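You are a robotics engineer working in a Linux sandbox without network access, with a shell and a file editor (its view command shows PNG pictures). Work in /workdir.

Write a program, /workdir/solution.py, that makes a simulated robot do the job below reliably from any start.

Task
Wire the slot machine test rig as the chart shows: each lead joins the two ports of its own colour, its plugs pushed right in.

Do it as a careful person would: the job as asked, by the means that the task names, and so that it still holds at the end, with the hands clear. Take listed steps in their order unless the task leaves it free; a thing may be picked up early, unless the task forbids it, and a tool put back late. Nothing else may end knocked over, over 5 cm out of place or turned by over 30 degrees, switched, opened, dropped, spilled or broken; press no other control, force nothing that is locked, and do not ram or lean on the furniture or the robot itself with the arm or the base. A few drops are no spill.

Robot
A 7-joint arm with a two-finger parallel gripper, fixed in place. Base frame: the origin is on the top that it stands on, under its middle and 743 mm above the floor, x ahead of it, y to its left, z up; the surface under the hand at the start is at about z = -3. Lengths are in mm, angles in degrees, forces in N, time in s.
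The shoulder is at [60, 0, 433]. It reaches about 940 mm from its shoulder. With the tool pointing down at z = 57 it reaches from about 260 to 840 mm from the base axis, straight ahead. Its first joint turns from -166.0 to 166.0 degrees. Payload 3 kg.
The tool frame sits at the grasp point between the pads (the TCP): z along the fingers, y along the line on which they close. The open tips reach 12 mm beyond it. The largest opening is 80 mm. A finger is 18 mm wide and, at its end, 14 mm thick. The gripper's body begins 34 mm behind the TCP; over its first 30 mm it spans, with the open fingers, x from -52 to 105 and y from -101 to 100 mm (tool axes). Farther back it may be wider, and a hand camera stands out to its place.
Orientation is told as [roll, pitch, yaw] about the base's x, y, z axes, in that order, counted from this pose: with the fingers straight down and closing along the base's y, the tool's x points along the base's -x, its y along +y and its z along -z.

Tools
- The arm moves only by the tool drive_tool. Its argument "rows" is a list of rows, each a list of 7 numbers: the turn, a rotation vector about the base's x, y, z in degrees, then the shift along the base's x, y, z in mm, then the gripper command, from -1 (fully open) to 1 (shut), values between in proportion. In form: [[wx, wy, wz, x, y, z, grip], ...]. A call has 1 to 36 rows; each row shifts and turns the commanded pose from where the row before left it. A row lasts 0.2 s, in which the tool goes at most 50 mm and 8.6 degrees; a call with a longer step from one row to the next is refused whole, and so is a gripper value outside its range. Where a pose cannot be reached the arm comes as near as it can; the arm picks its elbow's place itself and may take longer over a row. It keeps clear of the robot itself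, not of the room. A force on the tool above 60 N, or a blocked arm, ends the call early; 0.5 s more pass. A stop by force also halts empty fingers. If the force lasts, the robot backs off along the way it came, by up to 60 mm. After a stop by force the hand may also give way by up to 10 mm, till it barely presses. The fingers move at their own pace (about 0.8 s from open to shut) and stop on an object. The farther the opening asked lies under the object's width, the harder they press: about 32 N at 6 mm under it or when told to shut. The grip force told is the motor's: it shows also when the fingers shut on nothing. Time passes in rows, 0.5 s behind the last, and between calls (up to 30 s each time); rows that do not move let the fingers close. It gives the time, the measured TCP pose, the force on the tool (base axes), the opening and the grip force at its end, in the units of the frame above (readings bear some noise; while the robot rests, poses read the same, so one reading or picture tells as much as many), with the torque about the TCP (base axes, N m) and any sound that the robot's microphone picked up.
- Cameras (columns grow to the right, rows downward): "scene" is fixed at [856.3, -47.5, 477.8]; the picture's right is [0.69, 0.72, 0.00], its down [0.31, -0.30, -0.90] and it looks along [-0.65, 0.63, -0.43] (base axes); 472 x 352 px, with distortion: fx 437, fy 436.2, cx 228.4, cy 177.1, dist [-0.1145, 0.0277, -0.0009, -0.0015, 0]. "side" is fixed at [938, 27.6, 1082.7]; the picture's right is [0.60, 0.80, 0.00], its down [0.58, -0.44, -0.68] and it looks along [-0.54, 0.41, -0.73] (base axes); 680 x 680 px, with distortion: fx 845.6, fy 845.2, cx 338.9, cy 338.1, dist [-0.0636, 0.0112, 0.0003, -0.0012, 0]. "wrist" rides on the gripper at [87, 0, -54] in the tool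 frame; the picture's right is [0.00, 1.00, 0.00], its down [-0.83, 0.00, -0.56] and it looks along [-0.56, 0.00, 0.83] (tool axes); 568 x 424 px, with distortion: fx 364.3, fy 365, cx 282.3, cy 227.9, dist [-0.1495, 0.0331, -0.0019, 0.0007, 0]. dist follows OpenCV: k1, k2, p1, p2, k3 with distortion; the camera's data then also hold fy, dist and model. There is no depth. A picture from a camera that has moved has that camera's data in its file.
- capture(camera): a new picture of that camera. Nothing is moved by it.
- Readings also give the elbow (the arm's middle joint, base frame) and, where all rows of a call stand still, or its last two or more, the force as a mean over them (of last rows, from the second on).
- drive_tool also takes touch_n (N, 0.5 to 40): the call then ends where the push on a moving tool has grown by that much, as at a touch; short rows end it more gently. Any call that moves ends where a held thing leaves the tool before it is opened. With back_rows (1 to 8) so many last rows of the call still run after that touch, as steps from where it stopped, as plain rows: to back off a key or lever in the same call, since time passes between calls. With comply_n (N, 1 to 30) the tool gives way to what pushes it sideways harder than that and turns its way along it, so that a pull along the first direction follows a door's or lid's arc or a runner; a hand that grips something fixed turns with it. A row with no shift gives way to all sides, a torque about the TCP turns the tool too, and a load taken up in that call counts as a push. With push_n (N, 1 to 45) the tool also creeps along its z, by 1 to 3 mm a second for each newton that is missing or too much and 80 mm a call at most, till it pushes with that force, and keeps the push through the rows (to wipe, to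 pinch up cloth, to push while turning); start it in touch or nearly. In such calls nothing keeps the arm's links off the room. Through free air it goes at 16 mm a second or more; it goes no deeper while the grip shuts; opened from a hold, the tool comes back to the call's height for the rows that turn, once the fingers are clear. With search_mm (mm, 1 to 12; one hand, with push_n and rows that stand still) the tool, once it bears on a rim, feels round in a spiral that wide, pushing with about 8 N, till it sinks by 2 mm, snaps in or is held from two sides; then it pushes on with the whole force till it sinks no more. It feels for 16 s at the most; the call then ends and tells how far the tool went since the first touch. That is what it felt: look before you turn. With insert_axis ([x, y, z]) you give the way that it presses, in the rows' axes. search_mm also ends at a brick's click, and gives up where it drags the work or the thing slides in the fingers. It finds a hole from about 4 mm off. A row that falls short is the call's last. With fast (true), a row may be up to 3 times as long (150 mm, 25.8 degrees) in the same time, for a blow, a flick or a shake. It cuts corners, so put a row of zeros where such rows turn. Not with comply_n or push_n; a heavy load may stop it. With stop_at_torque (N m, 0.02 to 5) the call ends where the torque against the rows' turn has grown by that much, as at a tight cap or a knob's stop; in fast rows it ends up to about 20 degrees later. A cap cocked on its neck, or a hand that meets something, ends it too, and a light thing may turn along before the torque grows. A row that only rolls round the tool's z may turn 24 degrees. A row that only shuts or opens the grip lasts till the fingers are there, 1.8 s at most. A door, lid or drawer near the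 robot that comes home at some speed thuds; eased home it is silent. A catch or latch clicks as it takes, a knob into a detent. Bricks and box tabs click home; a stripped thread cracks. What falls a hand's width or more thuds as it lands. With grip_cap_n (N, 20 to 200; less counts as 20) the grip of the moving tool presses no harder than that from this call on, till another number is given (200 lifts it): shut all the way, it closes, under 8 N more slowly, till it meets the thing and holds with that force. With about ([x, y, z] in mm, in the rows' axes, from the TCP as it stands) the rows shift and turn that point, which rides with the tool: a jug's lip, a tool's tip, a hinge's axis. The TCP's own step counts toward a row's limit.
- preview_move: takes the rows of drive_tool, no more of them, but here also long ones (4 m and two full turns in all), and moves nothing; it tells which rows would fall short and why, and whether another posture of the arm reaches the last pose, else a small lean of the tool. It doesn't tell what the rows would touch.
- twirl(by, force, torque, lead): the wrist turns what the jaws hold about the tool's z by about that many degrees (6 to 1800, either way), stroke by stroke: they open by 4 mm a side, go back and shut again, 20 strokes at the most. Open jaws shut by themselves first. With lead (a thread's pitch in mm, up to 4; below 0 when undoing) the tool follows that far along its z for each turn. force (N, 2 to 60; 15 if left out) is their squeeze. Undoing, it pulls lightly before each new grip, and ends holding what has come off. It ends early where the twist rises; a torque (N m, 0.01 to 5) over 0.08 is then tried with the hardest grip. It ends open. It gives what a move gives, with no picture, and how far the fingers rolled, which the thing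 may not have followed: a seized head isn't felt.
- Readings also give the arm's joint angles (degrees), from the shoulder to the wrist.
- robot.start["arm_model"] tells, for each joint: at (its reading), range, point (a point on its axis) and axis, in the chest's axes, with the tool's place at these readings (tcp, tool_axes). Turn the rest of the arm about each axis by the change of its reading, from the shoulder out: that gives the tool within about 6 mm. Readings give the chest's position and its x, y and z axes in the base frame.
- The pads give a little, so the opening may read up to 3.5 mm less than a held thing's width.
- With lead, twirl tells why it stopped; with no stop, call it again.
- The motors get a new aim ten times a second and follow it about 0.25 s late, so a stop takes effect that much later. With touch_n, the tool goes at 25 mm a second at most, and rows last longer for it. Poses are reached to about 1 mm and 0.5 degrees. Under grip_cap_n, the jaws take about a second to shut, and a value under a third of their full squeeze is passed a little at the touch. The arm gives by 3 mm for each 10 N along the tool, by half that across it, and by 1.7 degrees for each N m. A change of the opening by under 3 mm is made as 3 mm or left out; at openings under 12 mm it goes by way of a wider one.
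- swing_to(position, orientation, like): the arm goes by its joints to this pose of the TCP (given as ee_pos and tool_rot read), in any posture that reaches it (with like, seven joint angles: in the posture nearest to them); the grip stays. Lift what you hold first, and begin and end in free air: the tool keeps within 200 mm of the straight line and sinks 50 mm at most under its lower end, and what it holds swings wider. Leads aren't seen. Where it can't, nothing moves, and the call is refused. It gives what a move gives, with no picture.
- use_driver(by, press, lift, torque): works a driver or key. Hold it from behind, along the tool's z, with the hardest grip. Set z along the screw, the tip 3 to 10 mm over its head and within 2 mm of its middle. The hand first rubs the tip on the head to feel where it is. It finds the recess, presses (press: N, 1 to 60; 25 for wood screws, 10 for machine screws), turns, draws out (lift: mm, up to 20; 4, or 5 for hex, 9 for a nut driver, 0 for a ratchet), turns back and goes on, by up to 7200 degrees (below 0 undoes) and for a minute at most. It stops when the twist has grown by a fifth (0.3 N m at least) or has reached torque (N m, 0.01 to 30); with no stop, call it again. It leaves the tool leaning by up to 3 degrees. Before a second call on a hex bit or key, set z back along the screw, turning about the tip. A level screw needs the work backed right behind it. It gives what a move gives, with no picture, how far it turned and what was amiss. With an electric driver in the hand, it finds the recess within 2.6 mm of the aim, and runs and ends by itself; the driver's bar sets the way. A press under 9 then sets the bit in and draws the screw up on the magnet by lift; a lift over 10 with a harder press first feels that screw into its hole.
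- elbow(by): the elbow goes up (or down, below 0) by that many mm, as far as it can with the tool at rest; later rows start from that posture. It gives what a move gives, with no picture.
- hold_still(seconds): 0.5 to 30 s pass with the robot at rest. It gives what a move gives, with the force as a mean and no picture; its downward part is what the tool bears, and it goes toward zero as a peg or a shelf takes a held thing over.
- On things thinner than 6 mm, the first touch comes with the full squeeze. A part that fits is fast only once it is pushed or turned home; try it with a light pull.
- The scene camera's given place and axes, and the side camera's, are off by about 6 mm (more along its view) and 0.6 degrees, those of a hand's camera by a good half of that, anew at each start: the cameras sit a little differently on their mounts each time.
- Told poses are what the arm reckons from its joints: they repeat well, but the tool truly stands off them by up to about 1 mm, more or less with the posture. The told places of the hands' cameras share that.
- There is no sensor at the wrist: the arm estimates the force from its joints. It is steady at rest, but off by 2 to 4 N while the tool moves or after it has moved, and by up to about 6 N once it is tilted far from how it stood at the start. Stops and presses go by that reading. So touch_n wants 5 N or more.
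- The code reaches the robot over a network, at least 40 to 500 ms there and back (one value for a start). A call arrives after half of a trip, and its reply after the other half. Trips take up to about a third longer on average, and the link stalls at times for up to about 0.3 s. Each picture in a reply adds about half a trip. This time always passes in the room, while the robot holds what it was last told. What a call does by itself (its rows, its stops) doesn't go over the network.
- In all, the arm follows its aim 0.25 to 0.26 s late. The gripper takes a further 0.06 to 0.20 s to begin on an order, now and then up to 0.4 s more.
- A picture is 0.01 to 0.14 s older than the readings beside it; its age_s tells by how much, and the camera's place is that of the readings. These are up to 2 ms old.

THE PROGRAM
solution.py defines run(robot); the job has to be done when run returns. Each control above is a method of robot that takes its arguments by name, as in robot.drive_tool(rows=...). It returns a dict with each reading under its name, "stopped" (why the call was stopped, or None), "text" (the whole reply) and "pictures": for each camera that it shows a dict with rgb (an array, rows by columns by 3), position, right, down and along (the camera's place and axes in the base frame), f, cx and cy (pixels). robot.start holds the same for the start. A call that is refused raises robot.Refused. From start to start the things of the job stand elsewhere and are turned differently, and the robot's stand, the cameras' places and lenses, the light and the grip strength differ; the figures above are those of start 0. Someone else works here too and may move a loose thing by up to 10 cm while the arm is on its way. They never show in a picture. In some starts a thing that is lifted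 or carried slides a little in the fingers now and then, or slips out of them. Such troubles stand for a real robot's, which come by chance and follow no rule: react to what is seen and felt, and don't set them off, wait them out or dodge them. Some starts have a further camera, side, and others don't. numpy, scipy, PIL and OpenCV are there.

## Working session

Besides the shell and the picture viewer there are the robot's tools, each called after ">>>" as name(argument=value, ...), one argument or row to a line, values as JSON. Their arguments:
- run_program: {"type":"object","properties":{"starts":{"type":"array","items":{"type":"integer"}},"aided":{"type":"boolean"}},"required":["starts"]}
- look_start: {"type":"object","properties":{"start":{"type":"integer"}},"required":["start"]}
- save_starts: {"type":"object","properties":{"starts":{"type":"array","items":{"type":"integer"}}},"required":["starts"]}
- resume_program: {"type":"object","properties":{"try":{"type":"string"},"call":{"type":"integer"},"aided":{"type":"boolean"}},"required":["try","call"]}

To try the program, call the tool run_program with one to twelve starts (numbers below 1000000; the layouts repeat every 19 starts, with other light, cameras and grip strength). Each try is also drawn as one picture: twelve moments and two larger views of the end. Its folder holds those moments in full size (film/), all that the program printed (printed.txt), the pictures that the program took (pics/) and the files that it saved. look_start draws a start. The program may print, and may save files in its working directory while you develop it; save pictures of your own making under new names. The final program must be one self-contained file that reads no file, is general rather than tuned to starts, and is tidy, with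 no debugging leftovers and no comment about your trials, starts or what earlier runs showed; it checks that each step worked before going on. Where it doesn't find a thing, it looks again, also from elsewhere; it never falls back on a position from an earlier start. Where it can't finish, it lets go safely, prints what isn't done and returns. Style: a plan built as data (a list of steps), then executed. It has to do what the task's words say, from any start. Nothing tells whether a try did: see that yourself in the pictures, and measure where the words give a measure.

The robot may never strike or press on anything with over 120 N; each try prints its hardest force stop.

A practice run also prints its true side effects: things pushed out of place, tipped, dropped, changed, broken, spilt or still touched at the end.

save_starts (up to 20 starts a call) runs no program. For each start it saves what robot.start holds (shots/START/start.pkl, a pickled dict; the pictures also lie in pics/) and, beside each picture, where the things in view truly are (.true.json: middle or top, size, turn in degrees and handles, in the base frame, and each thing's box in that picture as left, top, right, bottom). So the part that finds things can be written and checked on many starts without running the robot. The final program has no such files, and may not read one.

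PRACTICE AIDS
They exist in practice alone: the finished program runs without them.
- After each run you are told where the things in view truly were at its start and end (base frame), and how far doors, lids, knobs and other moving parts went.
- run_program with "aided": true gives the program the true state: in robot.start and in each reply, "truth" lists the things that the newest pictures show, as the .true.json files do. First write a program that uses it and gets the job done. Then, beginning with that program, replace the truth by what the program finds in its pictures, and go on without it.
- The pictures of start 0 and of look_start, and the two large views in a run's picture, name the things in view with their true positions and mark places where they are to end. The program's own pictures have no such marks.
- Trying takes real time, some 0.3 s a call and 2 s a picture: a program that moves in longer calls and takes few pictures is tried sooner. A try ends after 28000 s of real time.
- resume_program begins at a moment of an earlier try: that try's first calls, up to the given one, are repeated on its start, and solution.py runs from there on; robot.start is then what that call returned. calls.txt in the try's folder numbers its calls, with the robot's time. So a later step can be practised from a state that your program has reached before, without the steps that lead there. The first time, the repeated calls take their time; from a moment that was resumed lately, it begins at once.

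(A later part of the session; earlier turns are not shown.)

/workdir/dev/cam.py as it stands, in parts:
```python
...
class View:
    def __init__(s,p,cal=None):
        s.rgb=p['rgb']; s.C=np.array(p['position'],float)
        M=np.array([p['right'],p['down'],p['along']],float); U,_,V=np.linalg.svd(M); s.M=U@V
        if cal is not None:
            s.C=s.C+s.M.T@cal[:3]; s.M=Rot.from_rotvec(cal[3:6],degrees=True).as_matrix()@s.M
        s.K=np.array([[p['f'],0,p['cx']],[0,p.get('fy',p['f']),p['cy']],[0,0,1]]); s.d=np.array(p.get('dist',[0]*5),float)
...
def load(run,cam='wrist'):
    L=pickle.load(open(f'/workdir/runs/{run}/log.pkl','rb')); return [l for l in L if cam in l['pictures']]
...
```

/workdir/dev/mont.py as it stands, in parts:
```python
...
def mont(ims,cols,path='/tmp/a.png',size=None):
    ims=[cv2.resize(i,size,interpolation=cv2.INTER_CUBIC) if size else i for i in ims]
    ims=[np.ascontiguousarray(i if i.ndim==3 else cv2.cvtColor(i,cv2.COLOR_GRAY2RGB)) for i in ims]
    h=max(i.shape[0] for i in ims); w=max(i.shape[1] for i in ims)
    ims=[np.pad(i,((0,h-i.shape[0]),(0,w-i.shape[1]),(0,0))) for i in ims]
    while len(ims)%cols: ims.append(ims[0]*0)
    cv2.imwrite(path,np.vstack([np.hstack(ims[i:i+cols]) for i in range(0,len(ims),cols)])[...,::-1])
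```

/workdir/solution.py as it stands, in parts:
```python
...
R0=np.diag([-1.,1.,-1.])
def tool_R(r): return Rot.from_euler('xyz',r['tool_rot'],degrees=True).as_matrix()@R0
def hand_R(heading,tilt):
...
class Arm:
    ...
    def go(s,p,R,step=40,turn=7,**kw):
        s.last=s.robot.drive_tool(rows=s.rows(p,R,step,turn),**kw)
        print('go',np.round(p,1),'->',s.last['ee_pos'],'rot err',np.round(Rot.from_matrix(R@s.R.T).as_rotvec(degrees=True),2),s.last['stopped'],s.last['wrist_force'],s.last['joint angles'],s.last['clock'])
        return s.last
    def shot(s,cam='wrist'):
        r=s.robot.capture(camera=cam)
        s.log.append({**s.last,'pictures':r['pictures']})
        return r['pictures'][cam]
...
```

```bash
cd /workdir; cat > dev/core.py <<'EOF'
import cv2
import numpy as np
from scipy.optimize import least_squares
from scipy.spatial.transform import Rotation

UP = np.array([0.0, 0.0, 1.0])
COLOURS = {"yellow": (235, 195, 40), "red": (205, 45, 45), "blue": (45, 105, 200), "green": (50, 155, 65)}
PORTS = {
    ("yellow", "hub"): -72, ("red", "hub"): -24, ("blue", "hub"): 24, ("green", "hub"): 72,
    ("red", "unit"): -344, ("yellow", "unit"): -206, ("green", "unit"): 203, ("blue", "unit"): 340,
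}
HOLES = {"yellow": (13.0, 9.0), "red": (6.0, 6.0), "blue": (13.5, 5.5), "green": (13.0, 9.0)}
FIELD = (32.0, 24.0)
TAB = (28.0, 10.0)
PORT_HEIGHT = 30.0
HUB_HEIGHT = 52.0
TAB_SETBACK = 9.0
SHOULDER = np.array([60.0, 0.0, 433.0])


def flat(angle):
    return np.array([np.cos(np.radians(angle)), np.sin(np.radians(angle)), 0.0])


def bearing(vector):
    return float(np.degrees(np.arctan2(vector[1], vector[0])))


def wrap(angle):
    return (angle + 180.0) % 360.0 - 180.0


def hand_axes(heading, lean=0.0):
    c, s = np.cos(np.radians(lean)), np.sin(np.radians(lean))
    z = flat(heading) * s - UP * c
    x = -flat(heading) * c - UP * s
    return np.column_stack([x, np.cross(z, x), z])


def opponent(rgb):
    v = np.log(np.asarray(rgb, np.float32) + 12)
    return np.stack([v.mean(-1), v[..., 0] - v[..., 1], (v[..., 0] + v[..., 1]) / 2 - v[..., 2]], -1)


class View:
    def __init__(self, picture, mount=np.zeros(6)):
        self.picture = picture
        self.rgb = picture["rgb"]
        u, _, vt = np.linalg.svd(np.array([picture["right"], picture["down"], picture["along"]], float))
        self.eye = np.array(picture["position"], float) + mount[:3] @ (u @ vt)
        self.axes = Rotation.from_rotvec(mount[3:], degrees=True).as_matrix() @ u @ vt
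        self.focal = np.array([picture["f"], picture.get("fy", picture["f"])])
        self.centre = np.array([picture["cx"], picture["cy"]])
        self.dist = np.array(picture.get("dist", np.zeros(5)), float)

    def pixels(self, points):
        q = (np.asarray(points, float) - self.eye) @ self.axes.T
        depth = np.maximum(q[..., 2], 1e-3)
        x, y = np.clip(q[..., 0] / depth, -1.3, 1.3), np.clip(q[..., 1] / depth, -1.3, 1.3)
        k1, k2, p1, p2, k3 = self.dist
        r = x * x + y * y
        gain = 1 + r * (k1 + r * (k2 + r * k3))
        bent = np.stack([x * gain + 2 * p1 * x * y + p2 * (r + 2 * x * x),
                         y * gain + p1 * (r + 2 * y * y) + 2 * p2 * x * y], -1)
        return bent * self.focal + self.centre

    def sample(self, image, points):
        px = self.pixels(points).astype(np.float32)
        height, width = image.shape[:2]
        inside = (px[..., 0] >= 0) & (px[..., 0] <= width - 1) & (px[..., 1] >= 0) & (px[..., 1] <= height - 1)
        return cv2.remap(image, px[..., 0], px[..., 1], cv2.INTER_LINEAR, borderMode=cv2.BORDER_REPLICATE), inside


def plane(origin, first, second, half_first, half_second, step):
    a = np.arange(-round(half_first / step), round(half_first / step) + 1) * step
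    b = np.arange(-round(half_second / step), round(half_second / step) + 1) * step
    return origin + a[None, :, None] * first + b[:, None, None] * second


def rounded_box(grid, size, radius):
    q = np.abs(grid[..., :2]) - np.array(size) / 2 + radius
    distance = np.linalg.norm(np.maximum(q, 0), axis=-1) + np.minimum(q.max(-1), 0) - radius
    return np.clip(0.5 - distance / 0.8, 0, 1).astype(np.float32)


def peak(scores):
    row, col = np.unravel_index(scores.argmax(), scores.shape)
    if row in (0, scores.shape[0] - 1) or col in (0, scores.shape[1] - 1):
        return 0.0, np.zeros(2)
    offset = []
    for index, line in ((col, scores[row]), (row, scores[:, col])):
        a, b, c = line[index - 1:index + 2]
        offset.append(index + 0.5 * (a - c) / min(a - 2 * b + c, -1e-9) - (len(line) - 1) / 2)
    return float(scores.max()), np.array(offset)


def find_hub(view, centre, reach, step=4.0):
    top = np.full((96, 196, 3), 225, np.uint8)
    top[58:88, 13:184] = 140
    top[33:42, 14:94] = 130
    for k, rgb in enumerate(COLOURS.values()):
        top[4:14, 12 + 48 * k:40 + 48 * k] = rgb
    weights = np.float32([1, 1.5, 1.5])
    pattern = cv2.resize(cv2.GaussianBlur(opponent(top), (0, 0), 1.5), None, fx=1 / step, fy=1 / step, interpolation=cv2.INTER_AREA) * weights
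    image = opponent(cv2.GaussianBlur(view.rgb, (0, 0), 0.8)) * weights
    origin = np.array([centre[0], centre[1], HUB_HEIGHT])
    chart, seen = view.sample(image, plane(origin, flat(0), flat(90), reach, reach, step))
    chart = chart + np.random.default_rng(0).normal(0, 0.04, chart.shape).astype(np.float32)
    seen = cv2.erode(seen.astype(np.uint8), np.ones((15, 15), np.uint8))
    size, middle = chart.shape[0], (chart.shape[0] - 1) / 2
    rows, cols = pattern.shape[:2]
    found = []
    for angle in range(0, 360, 4):
        turn = cv2.getRotationMatrix2D((middle, middle), angle, 1)
        scores = cv2.matchTemplate(cv2.warpAffine(chart, turn, (size, size), borderMode=cv2.BORDER_REFLECT), pattern, cv2.TM_CCOEFF_NORMED)
        scores *= cv2.warpAffine(seen, turn, (size, size))[rows // 2:, cols // 2:][:scores.shape[0], :scores.shape[1]]
        _, score, _, (col, row) = cv2.minMaxLoc(scores)
        front = origin + step * ((col + (cols - 1) / 2 - middle) * flat(angle) + (row - 0.5 - middle) * flat(angle + 90))
        found.append((score, front * [1, 1, 0], angle + 90.0))
    best = []
    for hit in sorted(found, key=lambda hit: -hit[0]):
        if all(np.linalg.norm(hit[1] - other[1]) > 120 for other in best):
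            best.append(hit)
    return best


def find_mark(view, centre, right, up, colour, size, hole, reach, step=0.4):
    half = np.array(size) / 2 + 3
    grid = plane(np.zeros(3), flat(0), flat(90), *half, step)
    pattern = rounded_box(grid, size, 2.5 if hole else 0.5)
    if hole:
        pattern = pattern - rounded_box(grid, hole, 3.0 if hole[0] == hole[1] else 0.3)
    hue = opponent(COLOURS[colour])[1:]
    image = opponent(view.rgb)[..., 1:] @ (hue / np.linalg.norm(hue))
    patch, seen = view.sample(image, plane(centre, right, up, *(half + reach), step))
    scores = cv2.matchTemplate(patch, pattern, cv2.TM_CCOEFF_NORMED)
    scores[cv2.matchTemplate(np.float32(~seen), np.ones_like(pattern), cv2.TM_CCORR) > 0.5] = 0
    score, offset = peak(scores)
    return score, view.pixels(centre + step * (offset[0] * right + offset[1] * up))


class Rig:
    def __init__(self, front, heading):
        self.guess = np.r_[np.zeros(6), front, heading, np.zeros(8)]
        self.spread = np.r_[[4.0] * 3, [0.4] * 3, 30, 30, 12, 5, [25.0, 10.0] * 4]
        self.state = self.guess.copy()
        self.sightings = []

    mount = property(lambda self: self.state[:6])
    origin = property(lambda self: self.state[6:9])
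    heading = property(lambda self: self.state[9])
    inward = property(lambda self: flat(self.heading))
    along = property(lambda self: flat(self.heading - 90))

    def point(self, along, inward, height):
        return self.origin + along * self.along + inward * self.inward + height * UP

    def mark(self, colour, kind):
        if kind == "tab":
            return self.point(PORTS[colour, "hub"], TAB_SETBACK, HUB_HEIGHT)
        shift = self.state[10:].reshape(4, 2)[list(COLOURS).index(colour)] * (kind == "unit")
        return self.point(PORTS[colour, kind] + shift[0], shift[1], PORT_HEIGHT)

    def sight(self, picture, colour, kind, reach):
        shape = (self.inward, colour, TAB, None) if kind == "tab" else (UP, colour, FIELD, HOLES[colour])
        score, pixel = find_mark(View(picture, self.mount), self.mark(colour, kind), self.along, *shape, np.array(reach))
        if score > 0.6:
            self.sightings.append((picture, colour, kind, pixel))
        return score

    def misfit(self, state):
        self.state = state
        views = {id(s[0]): s[0] for s in self.sightings}
        views = {key: View(picture, self.mount) for key, picture in views.items()}
        errors = [views[id(picture)].pixels(self.mark(colour, kind)) - pixel for picture, colour, kind, pixel in self.sightings]
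        return np.concatenate(errors + [0.5 * (state - self.guess) / self.spread])

    def solve(self):
        self.state = least_squares(self.misfit, self.state, loss="soft_l1", x_scale=self.spread).x


class Arm:
    def __init__(self, robot):
        self.robot = robot
        self.reading = robot.start
        self.grip = -1.0

    pos = property(lambda self: np.array(self.reading["ee_pos"], float))

    @property
    def axes(self):
        return Rotation.from_euler("xyz", self.reading["tool_rot"], degrees=True).as_matrix() @ hand_axes(0)

    @property
    def heading(self):
        return bearing(self.axes[:, 1]) - 90

    def drive(self, rows, **options):
        for first in range(0, len(rows), 36):
            self.reading = self.robot.drive_tool(rows=rows[first:first + 36], **options)
            if self.reading["stopped"]:
                break
        return self.reading

    def rows(self, target, heading, lean=0.0, step=40.0, turn=7.0):
        swing = wrap(bearing(target - SHOULDER) - bearing(self.pos - SHOULDER))
        yaw = wrap(heading - self.heading)
        wrist = self.reading["joint angles"][6] + swing
        yaw = min((yaw - 360, yaw, yaw + 360), key=lambda y: abs(wrist - y + 45))
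        tip = Rotation.from_matrix(hand_axes(heading - yaw, lean) @ self.axes.T).as_rotvec(degrees=True)
        shift = target - self.pos
        count = int(max(1, np.ceil(np.linalg.norm(shift) / step), np.ceil(np.hypot(yaw, np.linalg.norm(tip)) / turn)))
        poses = [Rotation.from_rotvec(UP * yaw * k / count, degrees=True) * Rotation.from_rotvec(tip * k / count, degrees=True) for k in range(count + 1)]
        return [[*(b * a.inv()).as_rotvec(degrees=True).tolist(), *(shift / count).tolist(), self.grip] for a, b in zip(poses, poses[1:])]

    def move(self, target, heading, lean=0.0, step=40.0, turn=7.0, **options):
        return self.drive(self.rows(np.array(target, float), heading, lean, step, turn), **options)

    def picture(self, camera="wrist"):
        return self.robot.capture(camera=camera)["pictures"][camera]

    def look_at(self, target, heading, lean, distance, angle=34.0):
        axes = hand_axes(heading, lean)
        sight = np.array([-np.sin(np.radians(angle)), 0, np.cos(np.radians(angle))])
        self.move(target - axes @ (np.array([87.0, 0, -54]) + distance * sight), heading, lean)
        return self.picture()
EOF
cat > dev/rec.py <<'EOF'


import pickle as _pk
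class _Rec:
    def __init__(s, robot):
        s._r = robot; s.start = robot.start; s.Refused = robot.Refused; s.log = [("start", {}, robot.start)]
    def __getattr__(s, name):
        f = getattr(s._r, name)
        def call(**kw):
            r = f(**kw); s.log.append((name, kw, r)); return r
        return call
_run = run
def run(robot):
    r = _Rec(robot)
    try: _run(r)
    finally: _pk.dump(r.log, open("log.pkl", "wb"))
EOF
cat > dev/e2.py <<'EOF'
def survey(robot):
    arm=Arm(robot)
    hits=find_hub(View(robot.start['pictures']['scene']),[250,0],700)
    print('scene',[(round(h[0],2),h[1].round(),h[2]) for h in hits[:3]])
    arm.move([*arm.pos[:2],380],arm.heading)
    g=hits[0][1]; az=bearing(g-SHOULDER); r=max(320,np.linalg.norm((g-SHOULDER)[:2])-110)
    arm.move(SHOULDER*[1,1,0]+flat(az)*r+380*UP,az)
    hits=find_hub(View(arm.picture()),g,350)
    print('wrist',[(round(h[0],2),h[1].round(),h[2]) for h in hits[:2]])
    rig=Rig(*hits[0][1:])
    arm.move(rig.point(0,-120,330),rig.heading)
    for k,(dh,lean,d,ang) in enumerate([(0,0,260,34),(-40,0,230,30),(40,0,230,30),(0,20,210,34),(0,-20,200,45),(0,0,200,18)]):
        p=arm.look_at(rig.point(0,0,42),rig.heading+dh,lean,d,ang)
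        sc=[round(rig.sight(p,c,kind,(16,10) if k==0 else (8,6)),2) for kind in ('tab','hub') for c in COLOURS]
        rig.solve()
        print(k,min(sc),arm.reading['stopped'],round(wrap(arm.heading-rig.heading),1),end=' | ')
    print('\nmount',rig.mount.round(2),rig.origin.round(1),round(rig.heading,2),'rms',rig.misfit(rig.state)[:-18].std().round(2))
    return arm,rig
def run(robot):
    arm,rig=survey(robot)
    for u in (-290,0,290):
        arm.move(rig.point(u,-130,230),rig.heading,-20); p=arm.picture(); print('ov',u,(arm.pos-rig.point(u,-130,230)).round(),arm.reading['stopped'],end=' | ')
    for c,kind in sorted(PORTS,key=lambda k:-PORTS[k]):
        if kind=='hub' and c in('red','blue'): continue
        arm.move(rig.mark(c,kind)-50*rig.inward+70*UP,rig.heading); p=arm.picture(); s1=rig.sight(p,c,kind,(35,16)); rig.solve()
        t=rig.mark(c,kind)-40*rig.inward+38*UP; arm.move(t,rig.heading); p=arm.picture(); s2=rig.sight(p,c,kind,(6,6)); rig.solve()
        pv=robot.preview_move(rows=arm.rows(rig.mark(c,kind)-17*rig.inward+6*UP,rig.heading))
        print('\n',c,kind,round(s1,2),round(s2,2),(arm.pos-t).round(1),arm.reading['joint angles'],pv['text'][:150],end='')
        arm.move(arm.pos+35*UP,rig.heading)
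    print('\nmount',rig.mount.round(2),rig.origin.round(1),round(rig.heading,2),'rms',rig.misfit(rig.state)[:-18].std().round(2),rig.state[10:].round(1))
    _pk.dump(rig.sightings,open('sight.pkl','wb')); _pk.dump(rig.state,open('state.pkl','wb'))
EOF
cat dev/core.py dev/e2.py dev/rec.py > solution.py
cat > /tmp/f2.py <<'EOF'
import sys,time,pickle; sys.path.insert(0,'/workdir/dev')
from core import *
for i in range(19):
    s=pickle.load(open(f'shots/{i}/start.pkl','rb')); t0=time.time()
    print(i,[(round(h[0],2),*h[1][:2].round().tolist(),h[2]) for h in find_hub(View(s['pictures']['scene']),[250,0],700)[:2]],round(time.time()-t0,1))
EOF
python3 /tmp/f2.py
```

```text
0 [(0.58, 157.0, 447.0, 194.0), (0.42, 282.0, 440.0, 202.0)] 1.5
1 [(0.86, 500.0, -100.0, 102.0), (0.42, 185.0, 219.0, 194.0)] 1.4
2 [(0.91, 510.0, -194.0, 90.0), (0.43, 410.0, 211.0, 190.0)] 1.5
3 [(0.6, 374.0, -323.0, 438.0), (0.54, 245.0, -454.0, 434.0)] 1.4
4 [(0.83, 449.0, -256.0, 446.0), (0.5, 804.0, 173.0, 106.0)] 1.6
5 [(0.83, 494.0, -194.0, 90.0), (0.42, 290.0, 209.0, 186.0)] 1.5
6 [(0.57, 318.0, 266.0, 278.0), (0.53, 177.0, -390.0, 298.0)] 1.4
7 [(0.77, 409.0, -182.0, 98.0), (0.39, 98.0, -325.0, 222.0)] 1.6
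8 [(0.57, 374.0, -294.0, 442.0), (0.39, -27.0, -366.0, 202.0)] 1.5
9 [(0.58, 413.0, -308.0, 442.0), (0.5, 813.0, 259.0, 446.0)] 1.6
10 [(0.7, 478.0, -150.0, 102.0), (0.49, 693.0, 369.0, 118.0)] 1.5
11 [(0.64, 430.0, -226.0, 94.0), (0.42, 742.0, 379.0, 114.0)] 1.6
12 [(0.84, 485.0, -206.0, 94.0), (0.43, 358.0, -270.0, 126.0)] 1.4
13 [(0.64, 267.0, 452.0, 170.0), (0.39, 425.0, 120.0, 222.0)] 1.6
14 [(0.5, 258.0, 392.0, 178.0), (0.35, 382.0, 12.0, 278.0)] 1.5
15 [(0.5, 438.0, -230.0, 90.0), (0.37, 78.0, -327.0, 190.0)] 1.8
16 [(0.87, 441.0, -244.0, 446.0), (0.4, 138.0, -390.0, 434.0)] 1.5
17 [(0.61, 470.0, -246.0, 90.0), (0.41, 535.0, -52.0, 102.0)] 1.7
18 [(0.59, 432.0, -263.0, 446.0), (0.43, 557.0, -112.0, 98.0)] 1.5
```

>>> run_program(
  starts=[0,1,6],
)

```text
start 0: the program ran to its end; ended at 80 s after 58 calls; force stops 0; side effects: none; picture: runs/004_start0/film.png
truly, at the start (base frame, mm): red lead middle [324.0, 370.0, -1.0]; red plug middle [188.0, 473.0, 4.0], turned 110.0 degrees; red plug middle [281.0, 183.0, 4.0], turned 131.0 degrees; yellow lead middle [324.0, 388.0, 2.0]; yellow plug middle [265.0, 459.0, 5.0], turned 80.0 degrees; yellow plug middle [255.0, 303.0, 4.0], turned 124.0 degrees; green lead middle [224.0, 620.0, 0.0]; green plug middle [147.0, 573.0, 4.0], turned 83.0 degrees; green plug middle [168.0, 652.0, 4.0], turned 120.0 degrees; blue lead middle [228.0, 687.0, -1.0]; blue plug middle [193.0, 532.0, 4.0], turned 98.0 degrees; blue plug middle [76.0, 817.0, 4.0], turned 75.0 degrees
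truly, at the end (base frame, mm): red lead middle [324.0, 370.0, -1.0]; red plug middle [188.0, 473.0, 4.0], turned 110.0 degrees; red plug middle [281.0, 183.0, 4.0], turned 131.0 degrees; yellow lead middle [324.0, 388.0, 2.0]; yellow plug middle [265.0, 459.0, 5.0], turned 80.0 degrees; yellow plug middle [255.0, 303.0, 4.0], turned 124.0 degrees; green lead middle [224.0, 620.0, 0.0]; green plug middle [147.0, 573.0, 4.0], turned 83.0 degrees; green plug middle [168.0, 652.0, 4.0], turned 120.0 degrees; blue lead middle [228.0, 687.0, -1.0]; blue plug middle [193.0, 532.0, 4.0], turned 98.0 degrees; blue plug middle [76.0, 817.0, 4.0], turned 75.0 degrees; salami baguette middle [340.0, -95.0, 20.0], turned 108.0 degrees; serving board middle [296.0, -105.0, 3.0], turned 103.0 degrees; courgette baguette middle [250.0, -116.0, 20.0], turned 100.0 degrees
scene [(0.58, array([157., 447.,   0.]), 194.0), (0.42, array([282., 440.,   0.]), 202.0), (0.37, array([339., 144.,   0.]), 314.0)]
wrist [(0.82, array([130., 465.,   0.]), 194.0), (0.32, array([354., 347.,   0.]), 398.0)]
0 0.82 None 0.8 | 1 0.0 None -39.9 | 2 0.84 None 40.0 | 3 0.91 None -0.1 | 4 0.9 None 0.4 | 5 0.85 None -0.3 | 
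mount [ 1.89 -0.98 -7.6   0.16 -0.54 -0.24] [123.1 465.3  -3. ] 192.95 rms 0.15
ov -290 [-1.  1.  1.] None | ov 0 [ 2. -2. -0.] None | ov 290 [-0.  1. -0.] None | 
 blue unit 0.86 0.86 [ 26.4 -10.1  52.2] [85.7, 84.1, 5.1, 27.1, -9.2, 67.9, -103.2] would fall short: row 1, 2, 3 (row 1: the arm is stretched; short by 22.0 mm and 1.0 degrees; no clear posture reaches the last pose from here)
 green unit 0.93 0.93 [ 0.1  0.8 -0.4] [78.6, 55.9, 7.4, 90.4, -11.4, 34.7, -100.4] every row is in reach
 green hub 0.94 0.93 [0.3 0.3 0.3] [74.6, 41.8, 5.0, 120.9, -11.7, 18.0, -103.5] every row is in reach
 yellow hub 0.93 0.94 [0.9 0.5 0.3] [70.1, 32.9, 0.7, 145.1, -13.8, 2.3, -108.4] every row is in reach
 yellow unit 0.87 0.89 [ 0.8  0.1 -0.3] [66.2, 30.6, -8.8, 162.0, -19.8, -12.9, -114.9] every row is in reach
 red unit 0.96 0.96 [ 0.7 -0.4 -0.8] [3.4, 31.9, 14.0, 155.6, -132.6, 9.8, -44.6] every row is in reach
mount [ 2.22 -1.05 -7.59  0.18 -0.46 -0.19] [123.1 465.3  -3. ] 193.0 rms 0.22 [ 1.2 -0.1 -0.6  0.1  5.7  0.8  2.3  0.3]

start 1: the program ran to its end; ended at 60 s after 58 calls; force stops 0; side effects: none; picture: runs/004_start1/film.png
truly, at the start (base frame, mm): red lead middle [331.0, -329.0, -3.0]; red plug middle [516.0, -217.0, 2.0], turned -34.0 degrees; red plug middle [197.0, -279.0, 2.0], turned -24.0 degrees; yellow lead middle [281.0, -278.0, -2.0]; yellow plug middle [361.0, -218.0, 2.0], turned -35.0 degrees; yellow plug middle [246.0, -206.0, 2.0], turned -15.0 degrees; green lead middle [722.0, -234.0, 4.0]; green plug middle [669.0, -167.0, 2.0], turned 4.0 degrees; green plug middle [759.0, -170.0, 5.0], turned 0.0 degrees; blue lead middle [730.0, -205.0, -2.0]; blue plug middle [551.0, -134.0, 2.0], turned 35.0 degrees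; blue plug middle [857.0, -84.0, 2.0], turned 3.0 degrees; wiring chart middle [367.0, 202.0, 128.0], turned 13.0 degrees
truly, at the end (base frame, mm): red lead middle [331.0, -329.0, -3.0]; red plug middle [516.0, -217.0, 2.0], turned -34.0 degrees; red plug middle [197.0, -279.0, 2.0], turned -24.0 degrees; yellow lead middle [281.0, -278.0, -2.0]; yellow plug middle [361.0, -218.0, 2.0], turned -35.0 degrees; yellow plug middle [246.0, -206.0, 2.0], turned -15.0 degrees; green lead middle [722.0, -234.0, 4.0]; green plug middle [669.0, -167.0, 2.0], turned 4.0 degrees; green plug middle [759.0, -170.0, 5.0], turned 0.0 degrees; blue lead middle [730.0, -205.0, -2.0]; blue plug middle [551.0, -134.0, 2.0], turned 35.0 degrees; blue plug middle [857.0, -84.0, 2.0], turned 3.0 degrees; salami baguette middle [-56.0, -295.0, 18.0], turned 16.0 degrees; serving board middle [-64.0, -251.0, 1.0], turned 11.0 degrees; courgette baguette middle [-73.0, -205.0, 18.0], turned 8.0 degrees; wiring chart middle [367.0, 202.0, 128.0], turned 13.0 degrees
scene [(0.86, array([ 500., -100.,    0.]), 102.0), (0.42, array([185., 219.,   0.]), 194.0), (0.38, array([ 166., -281.,    0.]), 266.0)]
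wrist [(0.8, array([500., -98.,   0.]), 102.0), (0.3, array([795., -89.,   0.]), 234.0)]
  ret = _var(a, axis=axis, dtype=dtype, out=out, ddof=ddof,
  arrmean = um.true_divide(arrmean, div, out=arrmean,
  ret = ret.dtype.type(ret / rcount)

mount [0. 0. 0. 0. 0. 0.] [499.9 -98.2   0. ] 102.0 rms nan
ov -290 [-1.  1.  0.] None | ov 0 [ 0. -0. -1.] None | ov 290 [-0. -0.  1.] None | 
 blue unit 0.36 0.11 [-0.3 -0.2  1. ] [-5.8, 80.0, 2.2, 41.5, -2.9, 58.7, -106.0] every row is in reach
 green unit 0.19 0.0 [ 0.4  0.4 -0.7] [-9.9, 52.1, 1.6, 96.9, -2.4, 31.6, -108.5] every row is in reach
 green hub 0.42 0.0 [ 0.1 -0.2 -0.7] [-15.9, 39.7, 1.9, 125.0, -4.4, 15.6, -111.8] every row is in reach
 yellow hub 0.0 0.0 [ 0.7 -0.5  0.6] [-23.3, 31.6, 0.1, 148.0, -5.8, 0.6, -119.4] every row is in reach
 yellow unit 0.0 0.17 [0.2 0.1 0.2] [-32.9, 29.5, -6.0, 163.8, -12.8, -13.4, -127.5] every row is in reach
 red unit 0.0 0.0 [ 0.2 -0.3 -0.1] [-42.6, 34.8, -23.8, 171.4, -30.2, -26.9, -137.1] would fall short: row 1 (row 1: joint 4, 6 at its end (1 is at the shoulder); short by 7.0 mm and 0.0 degrees; another posture of the arm reaches the 
mount [0. 0. 0. 0. 0. 0.] [499.9 -98.2   0. ] 102.0 rms nan [0. 0. 0. 0. 0. 0. 0. 0.]

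start 6: the program ran to its end; ended at 77 s after 60 calls; force stops 0; side effects: none; picture: runs/004_start6/film.png
truly, at the start (base frame, mm): red lead middle [517.0, 481.0, -7.0]; red plug middle [335.0, 444.0, -2.0], turned 133.0 degrees; red plug middle [588.0, 355.0, -2.0], turned 128.0 degrees; yellow lead middle [497.0, 421.0, -6.0]; yellow plug middle [412.0, 414.0, -2.0], turned 144.0 degrees; yellow plug middle [494.0, 327.0, -2.0], turned 139.0 degrees; green lead middle [142.0, 397.0, -6.0]; green plug middle [234.0, 365.0, -2.0], turned -141.0 degrees; green plug middle [68.0, 313.0, -2.0], turned 143.0 degrees; blue lead middle [95.0, 459.0, -7.0]; blue plug middle [244.0, 414.0, -2.0], turned 148.0 degrees; blue plug middle [-54.0, 348.0, -2.0], turned -169.0 degrees; wiring chart middle [433.0, -33.0, 123.0], turned -167.0 degrees
truly, at the end (base frame, mm): red lead middle [517.0, 481.0, -7.0]; red plug middle [335.0, 444.0, -2.0], turned 133.0 degrees; red plug middle [588.0, 355.0, -2.0], turned 128.0 degrees; yellow lead middle [497.0, 421.0, -6.0]; yellow plug middle [412.0, 414.0, -2.0], turned 144.0 degrees; yellow plug middle [494.0, 327.0, -2.0], turned 139.0 degrees; green lead middle [142.0, 397.0, -6.0]; green plug middle [234.0, 365.0, -2.0], turned -141.0 degrees; green plug middle [68.0, 313.0, -2.0], turned 143.0 degrees; blue lead middle [95.0, 459.0, -7.0]; blue plug middle [244.0, 414.0, -2.0], turned 148.0 degrees; blue plug middle [-54.0, 348.0, -2.0], turned -169.0 degrees; salami baguette middle [885.0, 423.0, 13.0], turned -168.0 degrees; serving board middle [891.0, 378.0, -3.0], turned -173.0 degrees; courgette baguette middle [896.0, 332.0, 13.0], turned -176.0 degrees; wiring chart middle [433.0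, -33.0, 123.0], turned -167.0 degrees
scene [(0.57, array([318., 266.,   0.]), 278.0), (0.53, array([ 177., -390.,    0.]), 298.0), (0.43, array([438.,  69.,   0.]), 286.0)]
wrist [(0.55, array([298., 265.,   0.]), 278.0), (0.38, array([567., 321.,   0.]), 438.0)]
0 0.0 None -0.4 | 1 0.0 None -38.8 | 2 0.83 None 40.0 | 3 0.92 None 0.4 | 4 0.91 stopped in row 5: the arm was blocked (forearm on something outside); the commanded pose is now the measured one 1.1 | 5 0.9 stopped in row 2: the arm was blocked (forearm on something outside); the commanded pose is now the measured one 1.3 | 
mount [-1.48  1.04  5.97  0.15  0.04 -0.2 ] [304.3 268.6  -9.5] 276.69 rms 0.17
ov -290 [ 0. -0. -0.] None | ov 0 [-1. -1. -0.] None | ov 290 [58.  7. -0.] None | 
 blue unit 0.72 0.72 [102.2 103.9 161.7] [161.9, -47.0, -95.3, 161.8, -101.7, 34.5, -121.9] would fall short: row 1, 2, 3, 4, 5, 6, 7 (row 1: the arm would meet the robot's body; short by 36.0 mm and 3.0 degrees; no clear posture reaches the 
 green unit 0.91 0.91 [ 0.3 -0.2 -0.2] [80.4, 32.6, 3.8, 165.9, 6.7, -18.9, -199.4] would fall short: row 1 (row 1: the arm would meet the robot's body; short by 17.0 mm and 0.0 degrees; no clear posture reaches the last pose from her
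 green hub 0.94 0.95 [ 0.5 -0.4  0. ] [63.5, 32.6, -10.0, 155.5, -34.4, -9.5, -187.8] every row is in reach
 yellow hub 0.94 0.94 [-0.9  0.1 -0.4] [23.9, 37.5, 12.6, 137.0, -51.4, 10.0, -192.1] every row is in reach
 yellow unit 0.84 0.87 [-0.4  0.4 -0.4] [2.4, 50.2, 29.8, 116.4, -53.9, 27.9, -204.3] every row is in reach
 red unit 0.96 0.96 [-11.2   5.1  21.6] [-22.0, 98.8, 79.6, 87.9, -98.6, 79.5, -209.0] would fall short: row 1, 2 (row 1: joint 2, 7 at its end (1 is at the shoulder); short by 11.0 mm and 1.0 degrees; another posture of the arm reaches 
mount [-1.24  1.6   5.84  0.02  0.09  0.01] [304.3 268.5  -9.5] 276.96 rms 0.26 [ 1.4 -0.  -1.   0.   3.7 -0.8  1.9  0. ]
```

```bash
cd /workdir; cat > /tmp/v.py <<'EOF'
import sys,pickle; sys.path.insert(0,'/workdir/dev')
from core import *; from mont import *
L=pickle.load(open('runs/004_start1/log.pkl','rb')); P=[r['pictures']['wrist'] for n,k,r in L if n=='capture']
rig=Rig(np.array([500,-98,0.]),102.)
im=P[1]['rgb'].copy(); v=View(P[1])
for c in COLOURS:
    for k in('tab','hub'): cv2.circle(im,tuple(v.pixels(rig.mark(c,k)).astype(int).tolist()),2,(255,0,255),-1)
L=pickle.load(open('runs/004_start6/log.pkl','rb'))
for n,k,r in L:
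    if n=='drive_tool' and r['stopped']: print(r['clock'],r['ee_pos'],r['joint angles'],r['elbow'],r['stopped'][:70])
import glob; F=sorted(glob.glob('runs/004_start6/film/*')); print([f[-9:] for f in F])
mont([im]+[cv2.imread(F[i])[...,::-1] for i in (3,4,6)],2,size=(640,480))
EOF
python3 /tmp/v.py
```

```text
40.1 [297.0, 311.5, 136.5] [144.5, -60.7, -110.9, 148.4, -91.7, 51.7, -169.5] [341.0, -106.1, 561.9] stopped in row 5: the arm was blocked (forearm on something outside); 
42.2 [295.4, 302.4, 143.5] [143.4, -56.3, -110.5, 150.2, -89.0, 48.3, -170.9] [330.1, -104.0, 583.9] stopped in row 2: the arm was blocked (forearm on something outside); 
['00_0s.png', '01_5s.png', '2_13s.png', '3_25s.png', '4_35s.png', '5_40s.png', '6_52s.png', '7_58s.png', '8_63s.png', '9_68s.png', '0_74s.png', '1_77s.png']
```

View /tmp/a.png

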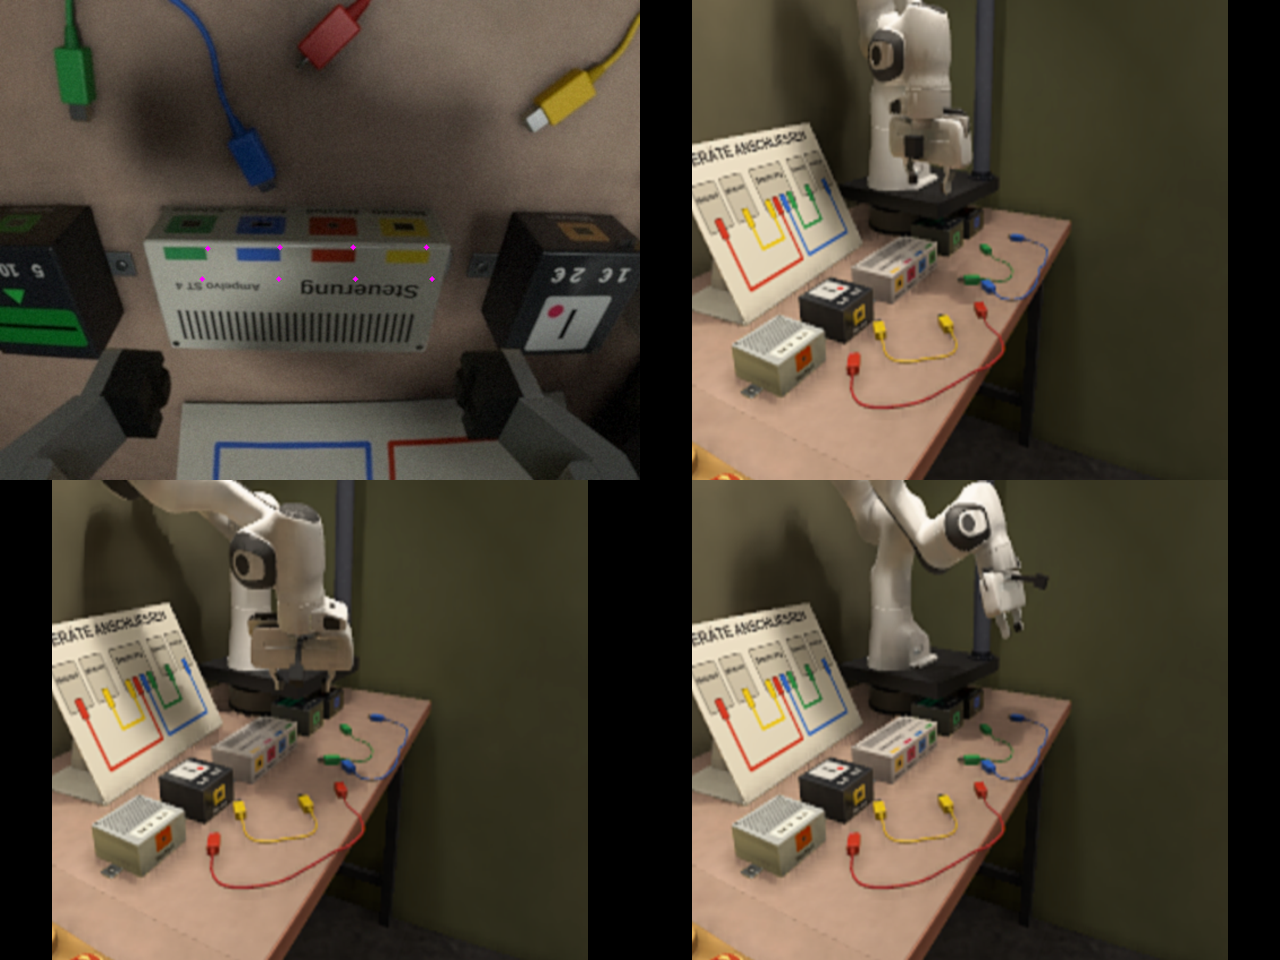

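```bash
cd /workdir; python3 - <<'EOF'
s=open('dev/core.py').read()
a=s.index('def hand_axes'); b=s.index('def opponent')
s=s[:a]+'''def turn(axis, angle):
    return Rotation.from_rotvec(np.multiply.outer(angle, axis), degrees=True).as_matrix()


def hand_axes(heading, lean=0.0, roll=0.0):
    return turn(UP, heading) @ turn(flat(0), roll) @ turn(flat(90), -lean) @ np.diag([1.0, -1.0, -1.0])


'''+s[b:]
a=s.index('class Arm:')
s=s[:a]+'''class Arm:
    def __init__(self, robot):
        self.robot = robot
        self.reading = robot.start
        self.model = {key: np.array(value, float) for key, value in robot.start["arm_model"].items()}
        self.chest = np.array(robot.start["chest position"], float)
        self.shoulder = self.chest + self.model["point"][1]
        self.grip = -1.0

    pos = property(lambda self: np.array(self.reading["ee_pos"], float))
    heading = property(lambda self: bearing(self.axes[:, 1]) + 90)

    @property
    def axes(self):
        return Rotation.from_euler("xyz", self.reading["tool_rot"], degrees=True).as_matrix() @ hand_axes(180)

    def forward(self, joints):
        spin, shift = np.tile(np.eye(3), (len(joints), 1, 1)), np.tile(self.chest, (len(joints), 1))
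        points, axes = [], []
        for point, axis, angle in zip(self.model["point"], self.model["axis"], (joints - self.model["at"]).T):
            points.append(spin @ point + shift)
            axes.append(spin @ axis)
            spin = spin @ turn(axis / np.linalg.norm(axis), angle)
            shift = points[-1] - spin @ point
        return spin @ self.model["tcp"] + shift, spin @ self.model["tool_axes"].T, np.stack(points, 1), np.stack(axes, 1)

    def solve(self, places, frames):
        places, frames = np.array(places, float), np.array(frames, float)
        out = places - self.shoulder
        azimuth = np.degrees(np.arctan2(out[:, 1], out[:, 0]))
        joints = np.tile([0.0, 35, 0, 115, 0, 35, 0], (len(places), 1))
        joints[:, 0] = azimuth
        joints[:, 6] = wrap(azimuth - np.degrees(np.arctan2(frames[:, 1, 1], frames[:, 0, 1])) + 135) - 45
        for _ in range(25):
            tcp, tool, points, axes = self.forward(joints)
            error = np.c_[places - tcp, 300 * Rotation.from_matrix(frames @ tool.transpose(0, 2, 1)).as_rotvec(), -20 * np.radians(joints[:, 2])]
            jacobian = np.concatenate([np.cross(axes, tcp[:, None] - points), 300 * axes, np.broadcast_to(20 * np.eye(7)[:, 2:3], (len(places), 7, 1))], 2)
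            change = np.linalg.solve(jacobian @ jacobian.transpose(0, 2, 1) + 300 * np.eye(7), jacobian @ error[..., None])[..., 0]
            joints += np.clip(np.degrees(change), -15, 15)
            joints[:, 3] = np.maximum(joints[:, 3], 33)
        return joints, np.linalg.norm(error[:, :6], axis=1)

    def reachable(self, places, frames, margin=10.0):
        joints, miss = self.solve(places, frames)
        room = np.minimum(joints - self.model["range"][:, 0], self.model["range"][:, 1] - joints)
        return (miss < 1.0) & (room > [margin, 2, margin, 2, margin, 4, margin]).all(1)

    def drive(self, rows, **options):
        for first in range(0, len(rows), 36):
            self.reading = self.robot.drive_tool(rows=rows[first:first + 36], **options)
            if self.reading["stopped"]:
                break
        return self.reading

    def rows(self, target, axes, step=40.0, pace=7.0):
        target = np.array(target, float)
        swing = wrap(bearing(target - self.shoulder) - bearing(self.pos - self.shoulder))
        yaw = wrap(bearing(axes[:, 1]) - bearing(self.axes[:, 1]))
        wrist = self.reading["joint angles"][6] + swing
        if abs(yaw) > 60:
            yaw = min((yaw - 360, yaw, yaw + 360), key=lambda y: abs(wrist - y + 45))
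        tip = Rotation.from_matrix(turn(UP, -yaw) @ axes @ self.axes.T).as_rotvec(degrees=True)
        shift = target - self.pos
        count = int(max(1, np.ceil(np.linalg.norm(shift) / step), np.ceil((abs(yaw) + np.linalg.norm(tip)) / pace)))
        poses = [Rotation.from_matrix(turn(UP, yaw * k / count) @ turn(tip, k / count)) for k in range(count + 1)]
        return [[*(b * a.inv()).as_rotvec(degrees=True).tolist(), *(shift / count).tolist(), self.grip] for a, b in zip(poses, poses[1:])]

    def move(self, target, axes=None, step=40.0, pace=7.0, **options):
        return self.drive(self.rows(target, self.axes if axes is None else axes, step, pace), **options)

    def open(self, width):
        self.grip = float(np.clip(1 - width / 40.0, -1, 1))
        return self.drive([[0, 0, 0, 0, 0, 0, self.grip]])

    def picture(self, camera="wrist"):
        return self.robot.capture(camera=camera)["pictures"][camera]


def viewpoint(target, axes, distance, angle=34.0):
    sight = np.array([-np.sin(np.radians(angle)), 0, np.cos(np.radians(angle))])
    return target - axes @ (np.array([87.0, 0, -54]) + distance * sight)
'''
s=s.replace('SHOULDER = np.array([60.0, 0.0, 433.0])\n','').replace("turn = cv2.getRot","spin = cv2.getRot").replace("chart, turn,","chart, spin,").replace("seen, turn,","seen, spin,")
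open('dev/core.py','w').write(s)
EOF
cat > dev/e3.py <<'EOF'
def run(robot):
    arm=Arm(robot)
    C=np.array(robot.start['pictures']['side']['position']); al=np.array(robot.start['pictures']['side']['along'])
    arm.move([*arm.pos[:2],400]); arm.open(19)
    p=C+al*470-UP*50; print(p, bearing(al), np.degrees(np.arcsin(al[2])))
    el=-np.degrees(np.arcsin(al[2])); b=bearing(al)
    for ax in (hand_axes(b+90,0,-el),hand_axes(b+90,0,el),hand_axes(b+180,el*.0,0),hand_axes(b+180,el,0)):
        if abs(ax[:,1]@al)<.9 and abs(ax[:,0]@al)<.9: continue
        print(arm.solve([p],[ax])); arm.move(p,ax); print(arm.pos,arm.reading['joint angles'],arm.reading['stopped']); arm.picture('side'); arm.picture()
    arm.move([450,-420,300],hand_axes(79,0))
    print(robot.preview_move(rows=arm.rows([100,-225,36],hand_axes(79,0),400,90)))
    arm.move([60,-400,100],hand_axes(90,0))
    arm.open(0)
    for lean,roll in ((0,0),(30,0),(45,0),(55,0),(65,0),(0,20),(0,28),(0,-28),(-25,0),(-35,0)):
        arm.move([-70,-420,45],hand_axes(90,lean,roll))
        r=arm.move([-70,-420,-5],step=4,touch_n=6)
        print(lean,roll,r['ee_pos'],r['tool_rot'],r['wrist_force'],r['torque'],r['stopped'])
        arm.move(arm.pos+45*UP)
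EOF
cat dev/core.py dev/e3.py dev/rec.py > solution.py; python3 -c "
import sys,pickle; sys.path.insert(0,'dev')
from core import *
class R: start=pickle.load(open('shots/9/start.pkl','rb'))
a=Arm(R); print(a.axes.round(2),a.heading,hand_axes(0,30).round(2),hand_axes(0,0,20).round(2))
print(a.solve([[372.3,-343.7,191.7],[582,-394,191],[113.3,-264.8,190.7],[643,-480,83]],[hand_axes(80,35)]*4))
"
```

```text
[[-1.  0.  0.]
 [ 0.  1.  0.]
 [ 0.  0. -1.]] 180.0 [[ 0.87 -0.    0.5 ]
 [ 0.   -1.   -0.  ]
 [ 0.5   0.   -0.87]] [[ 1.    0.    0.  ]
 [ 0.   -0.94  0.34]
 [ 0.   -0.34 -0.94]]
(array([[-5.55851410e+01,  2.32789559e+01,  2.04431008e-04,
         1.25113553e+02,  2.72768325e+01,  6.11291628e+01,
         2.47604117e+01],
       [-4.45534716e+01,  4.81155914e+01,  2.70508928e-04,
         8.19678770e+01,  2.94547315e+01,  7.38321084e+01,
         4.09997442e+01],
       [-8.35524334e+01,  3.69387461e+00,  3.07355526e-05,
         1.56370321e+02,  1.15176151e+01,  5.43785915e+01,
         6.81909344e+00],
       [-4.68944916e+01,  8.56308811e+01,  1.08560612e+00,
         3.30000000e+01,  2.60009429e+01,  9.14113927e+01,
         4.81637497e+01]]), array([2.61729920e-06, 3.82808357e-06, 5.54346186e-07, 3.24215130e+02]))
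```

>>> run_program(
  starts=[9],
)

```text
start 9: the program ran to its end; ended at 89 s after 43 calls; force stops 0; side effects: none; picture: runs/005_start9/film.png
truly, at the start (base frame, mm): red lead middle [190.0, -470.0, -1.0]; red plug middle [348.0, -461.0, 6.0], turned -15.0 degrees; red plug middle [91.0, -299.0, 6.0], turned -7.0 degrees; yellow lead middle [209.0, -426.0, 1.0]; yellow plug middle [278.0, -406.0, 6.0], turned -24.0 degrees; yellow plug middle [221.0, -334.0, 6.0], turned -40.0 degrees; green lead middle [544.0, -493.0, 1.0]; green plug middle [509.0, -429.0, 6.0], turned -2.0 degrees; green plug middle [623.0, -434.0, 6.0], turned -62.0 degrees; blue lead middle [538.0, -529.0, 1.0]; blue plug middle [387.0, -398.0, 6.0], turned 18.0 degrees; blue plug middle [720.0, -488.0, 6.0], turned -27.0 degrees
truly, at the end (base frame, mm): red lead middle [190.0, -470.0, -1.0]; red plug middle [348.0, -461.0, 6.0], turned -15.0 degrees; red plug middle [91.0, -299.0, 6.0], turned -7.0 degrees; yellow lead middle [209.0, -426.0, 1.0]; yellow plug middle [278.0, -406.0, 6.0], turned -24.0 degrees; yellow plug middle [221.0, -334.0, 6.0], turned -40.0 degrees; green lead middle [544.0, -493.0, 1.0]; green plug middle [509.0, -429.0, 6.0], turned -2.0 degrees; green plug middle [623.0, -434.0, 6.0], turned -62.0 degrees; blue lead middle [538.0, -529.0, 1.0]; blue plug middle [387.0, -398.0, 6.0], turned 18.0 degrees; blue plug middle [720.0, -488.0, 6.0], turned -27.0 degrees; salami baguette middle [-183.0, -273.0, 21.0], turned -6.0 degrees; serving board middle [-174.0, -229.0, 4.0], turned -11.0 degrees; courgette baguette middle [-165.0, -183.0, 21.0], turned -14.0 degrees; white pizza box inner wall middle [-317.0, -191.0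, 0.0], turned to 0.0 degrees (shut 90.0, open 0.0)
truly, parts that move: white pizza box inner wall turns from 90 (shut) to 0 (open) degrees: 0 at the start, 0 to 0 on the way, 0 at the end
 degrees; no clear posture reaches the last pose from here; it does with the tool turned by [12.0, 8.0, 0.0] degrees about the base axes)", 'pictures': {}}
0 0 [-68.4, -420.6, 11.0] [0.1, -0.1, -90.0] [1.0, -0.6, 0.9] [0.08, 0.14, -0.06] stopped in row 11: the force on the tool changed by as much as was asked; the commanded pose now lies on the row's line, as far along as the tool got
30 0 [-70.4, -419.9, 13.7] [0.0, 29.9, -89.7] [0.0, -0.1, 1.2] [-0.13, 0.11, -0.13] stopped in row 10: the force on the tool changed by as much as was asked; the commanded pose now lies on the row's line, as far along as the tool got
45 0 [-70.3, -419.9, 13.7] [-0.4, 45.4, -90.3] [-0.8, -1.8, 1.1] [0.09, 0.08, -0.22] stopped in row 10: the force on the tool changed by as much as was asked; the commanded pose now lies on the row's line, as far along as the tool got
55 0 [-69.9, -420.5, 13.0] [0.0, 54.9, -90.0] [-1.4, 0.3, 1.1] [-0.07, 0.05, -0.36] stopped in row 10: the force on the tool changed by as much as was asked; the commanded pose now lies on the row's line, as far along as the tool got
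65 0 [-70.2, -420.0, 11.6] [-0.1, 65.2, -90.2] [-1.0, -0.5, 0.7] [-0.12, 0.11, -0.28] stopped in row 11: the force on the tool changed by as much as was asked; the commanded pose now lies on the row's line, as far along as the tool got
0 20 [-69.8, -419.8, 14.6] [-20.0, 0.1, -89.7] [2.4, 2.0, 2.4] [-0.15, 0.17, 0.03] stopped in row 10: the force on the tool changed by as much as was asked; the commanded pose now lies on the row's line, as far along as the tool got
0 28 [-70.2, -420.7, 15.3] [-27.8, -0.2, -90.2] [2.1, -0.2, 3.9] [-0.09, -0.03, -0.05] stopped in row 10: the force on the tool changed by as much as was asked; the commanded pose now lies on the row's line, as far along as the tool got
0 -28 [-70.3, -419.9, 16.0] [27.6, 0.3, -89.8] [-0.5, -0.3, 0.4] [0.08, 0.04, -0.08] stopped in row 10: the force on the tool changed by as much as was asked; the commanded pose now lies on the row's line, as far along as the tool got
-25 0 [-69.0, -420.8, 13.1] [0.5, -24.7, -90.1] [2.4, -2.3, 3.3] [0.33, 0.16, 0.0] stopped in row 10: the force on the tool changed by as much as was asked; the commanded pose now lies on the row's line, as far along as the tool got
-35 0 [-69.6, -420.7, 13.9] [-0.2, -35.1, -89.8] [1.3, -0.2, 2.4] [0.07, 0.11, 0.01] stopped in row 10: the force on the tool changed by as much as was asked; the commanded pose now lies on the row's line, as far along as the tool got
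```

```bash
cd /workdir; head -c 1500 runs/005_start9/printed.txt; cat > /tmp/v.py <<'EOF'
import sys,pickle; sys.path.insert(0,'/workdir/dev')
from core import *; from mont import *
L=pickle.load(open('runs/005_start9/log.pkl','rb')); ims=[]
for n,k,r in L:
    if n=='drive_tool': last=r
    if n=='capture' and 'side' in r['pictures']:
        v=View(r['pictures']['side']); R=Rotation.from_euler('xyz',last['tool_rot'],degrees=True).as_matrix()@hand_axes(180); p=np.array(last['ee_pos'])
        e=R[:,0] if abs(R[:,1]@v.axes[2])>.8 else R[:,1]
        im,_=v.sample(v.rgb,plane(p-60*R[:,2],e,R[:,2],130,90,.4)); im=im.copy()
        for q in range(-120,121,20): im[:,int((130+q)/.4)][::4]=(255,255,0) if q else (255,0,0)
        for q in range(-140,21,20): im[int((150+q)/.4)][::4]=(255,255,0) if q else (255,0,0)
        ims.append(im)
    if n=='capture' and 'wrist' in r['pictures']: w=r['pictures']['wrist']['rgb']
ims.append(cv2.resize(np.clip(255*(w[280:,180:390]/255.)**.55,0,255).astype(np.uint8),(650,450),interpolation=cv2.INTER_CUBIC))
mont(ims,2)
EOF
python3 /tmp/v.py
```

```text
[ 469.372 -640.482  446.803] 119.98636886173489 -55.59863110433069
(array([[-50.46442366,  23.56951735,  -8.99250633, 109.05726575,
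         -8.10754399,  -8.00432362, -78.29400728]]), array([0.9502817]))
[ 470.2 -642.   446.7] [-54.2, 24.0, -8.7, 106.4, -33.3, -7.0, -55.4] None
(array([[ -50.4551694 ,   23.5704708 ,   -9.00536108,  109.05341178,
          -8.14855901,   -8.00147554, -168.25043353]]), array([0.95171701]))
[ 469.7 -639.1  446.7] [-76.8, 25.5, 14.7, 99.6, -75.3, 0.7, -112.0] None
{'stopped': None, 'text': "would fall short: row 2 (row 2: the arm would meet the robot's body; short by 19.0 mm and 0.0 degrees; no clear posture reaches the last pose from here; it does with the tool turned by [12.0, 8.0, 0.0] degrees about the base axes)", 'would fall short': "row 2 (row 2: the arm would meet the robot's body; short by 19.0 mm and 0.0 degrees; no clear posture reaches the last pose from here; it does with the tool turned by [12.0, 8.0, 0.0] degrees about the base axes)", 'pictures': {}}
0 0 [-68.4, -420.6, 11.0] [0.1, -0.1, -90.0] [1.0, -0.6, 0.9] [0.08, 0.14, -0.06] stopped in row 11: the force on the tool changed by as much as was asked; the commanded pose now lies on the row's line, as far along as the tool got
30 0 [-70.4, -419.9, 13.7] [0.0, 29.9, -89.7] [0.0, -0.1, 1.2] [-0.13, 0.11, -0.13] stopped in row 10: the force on the tool changed by as much as was asked; the commanded pose now lies on the row's line, as far along as the tool got
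45 0 [-70.3, -419.9, 1
```

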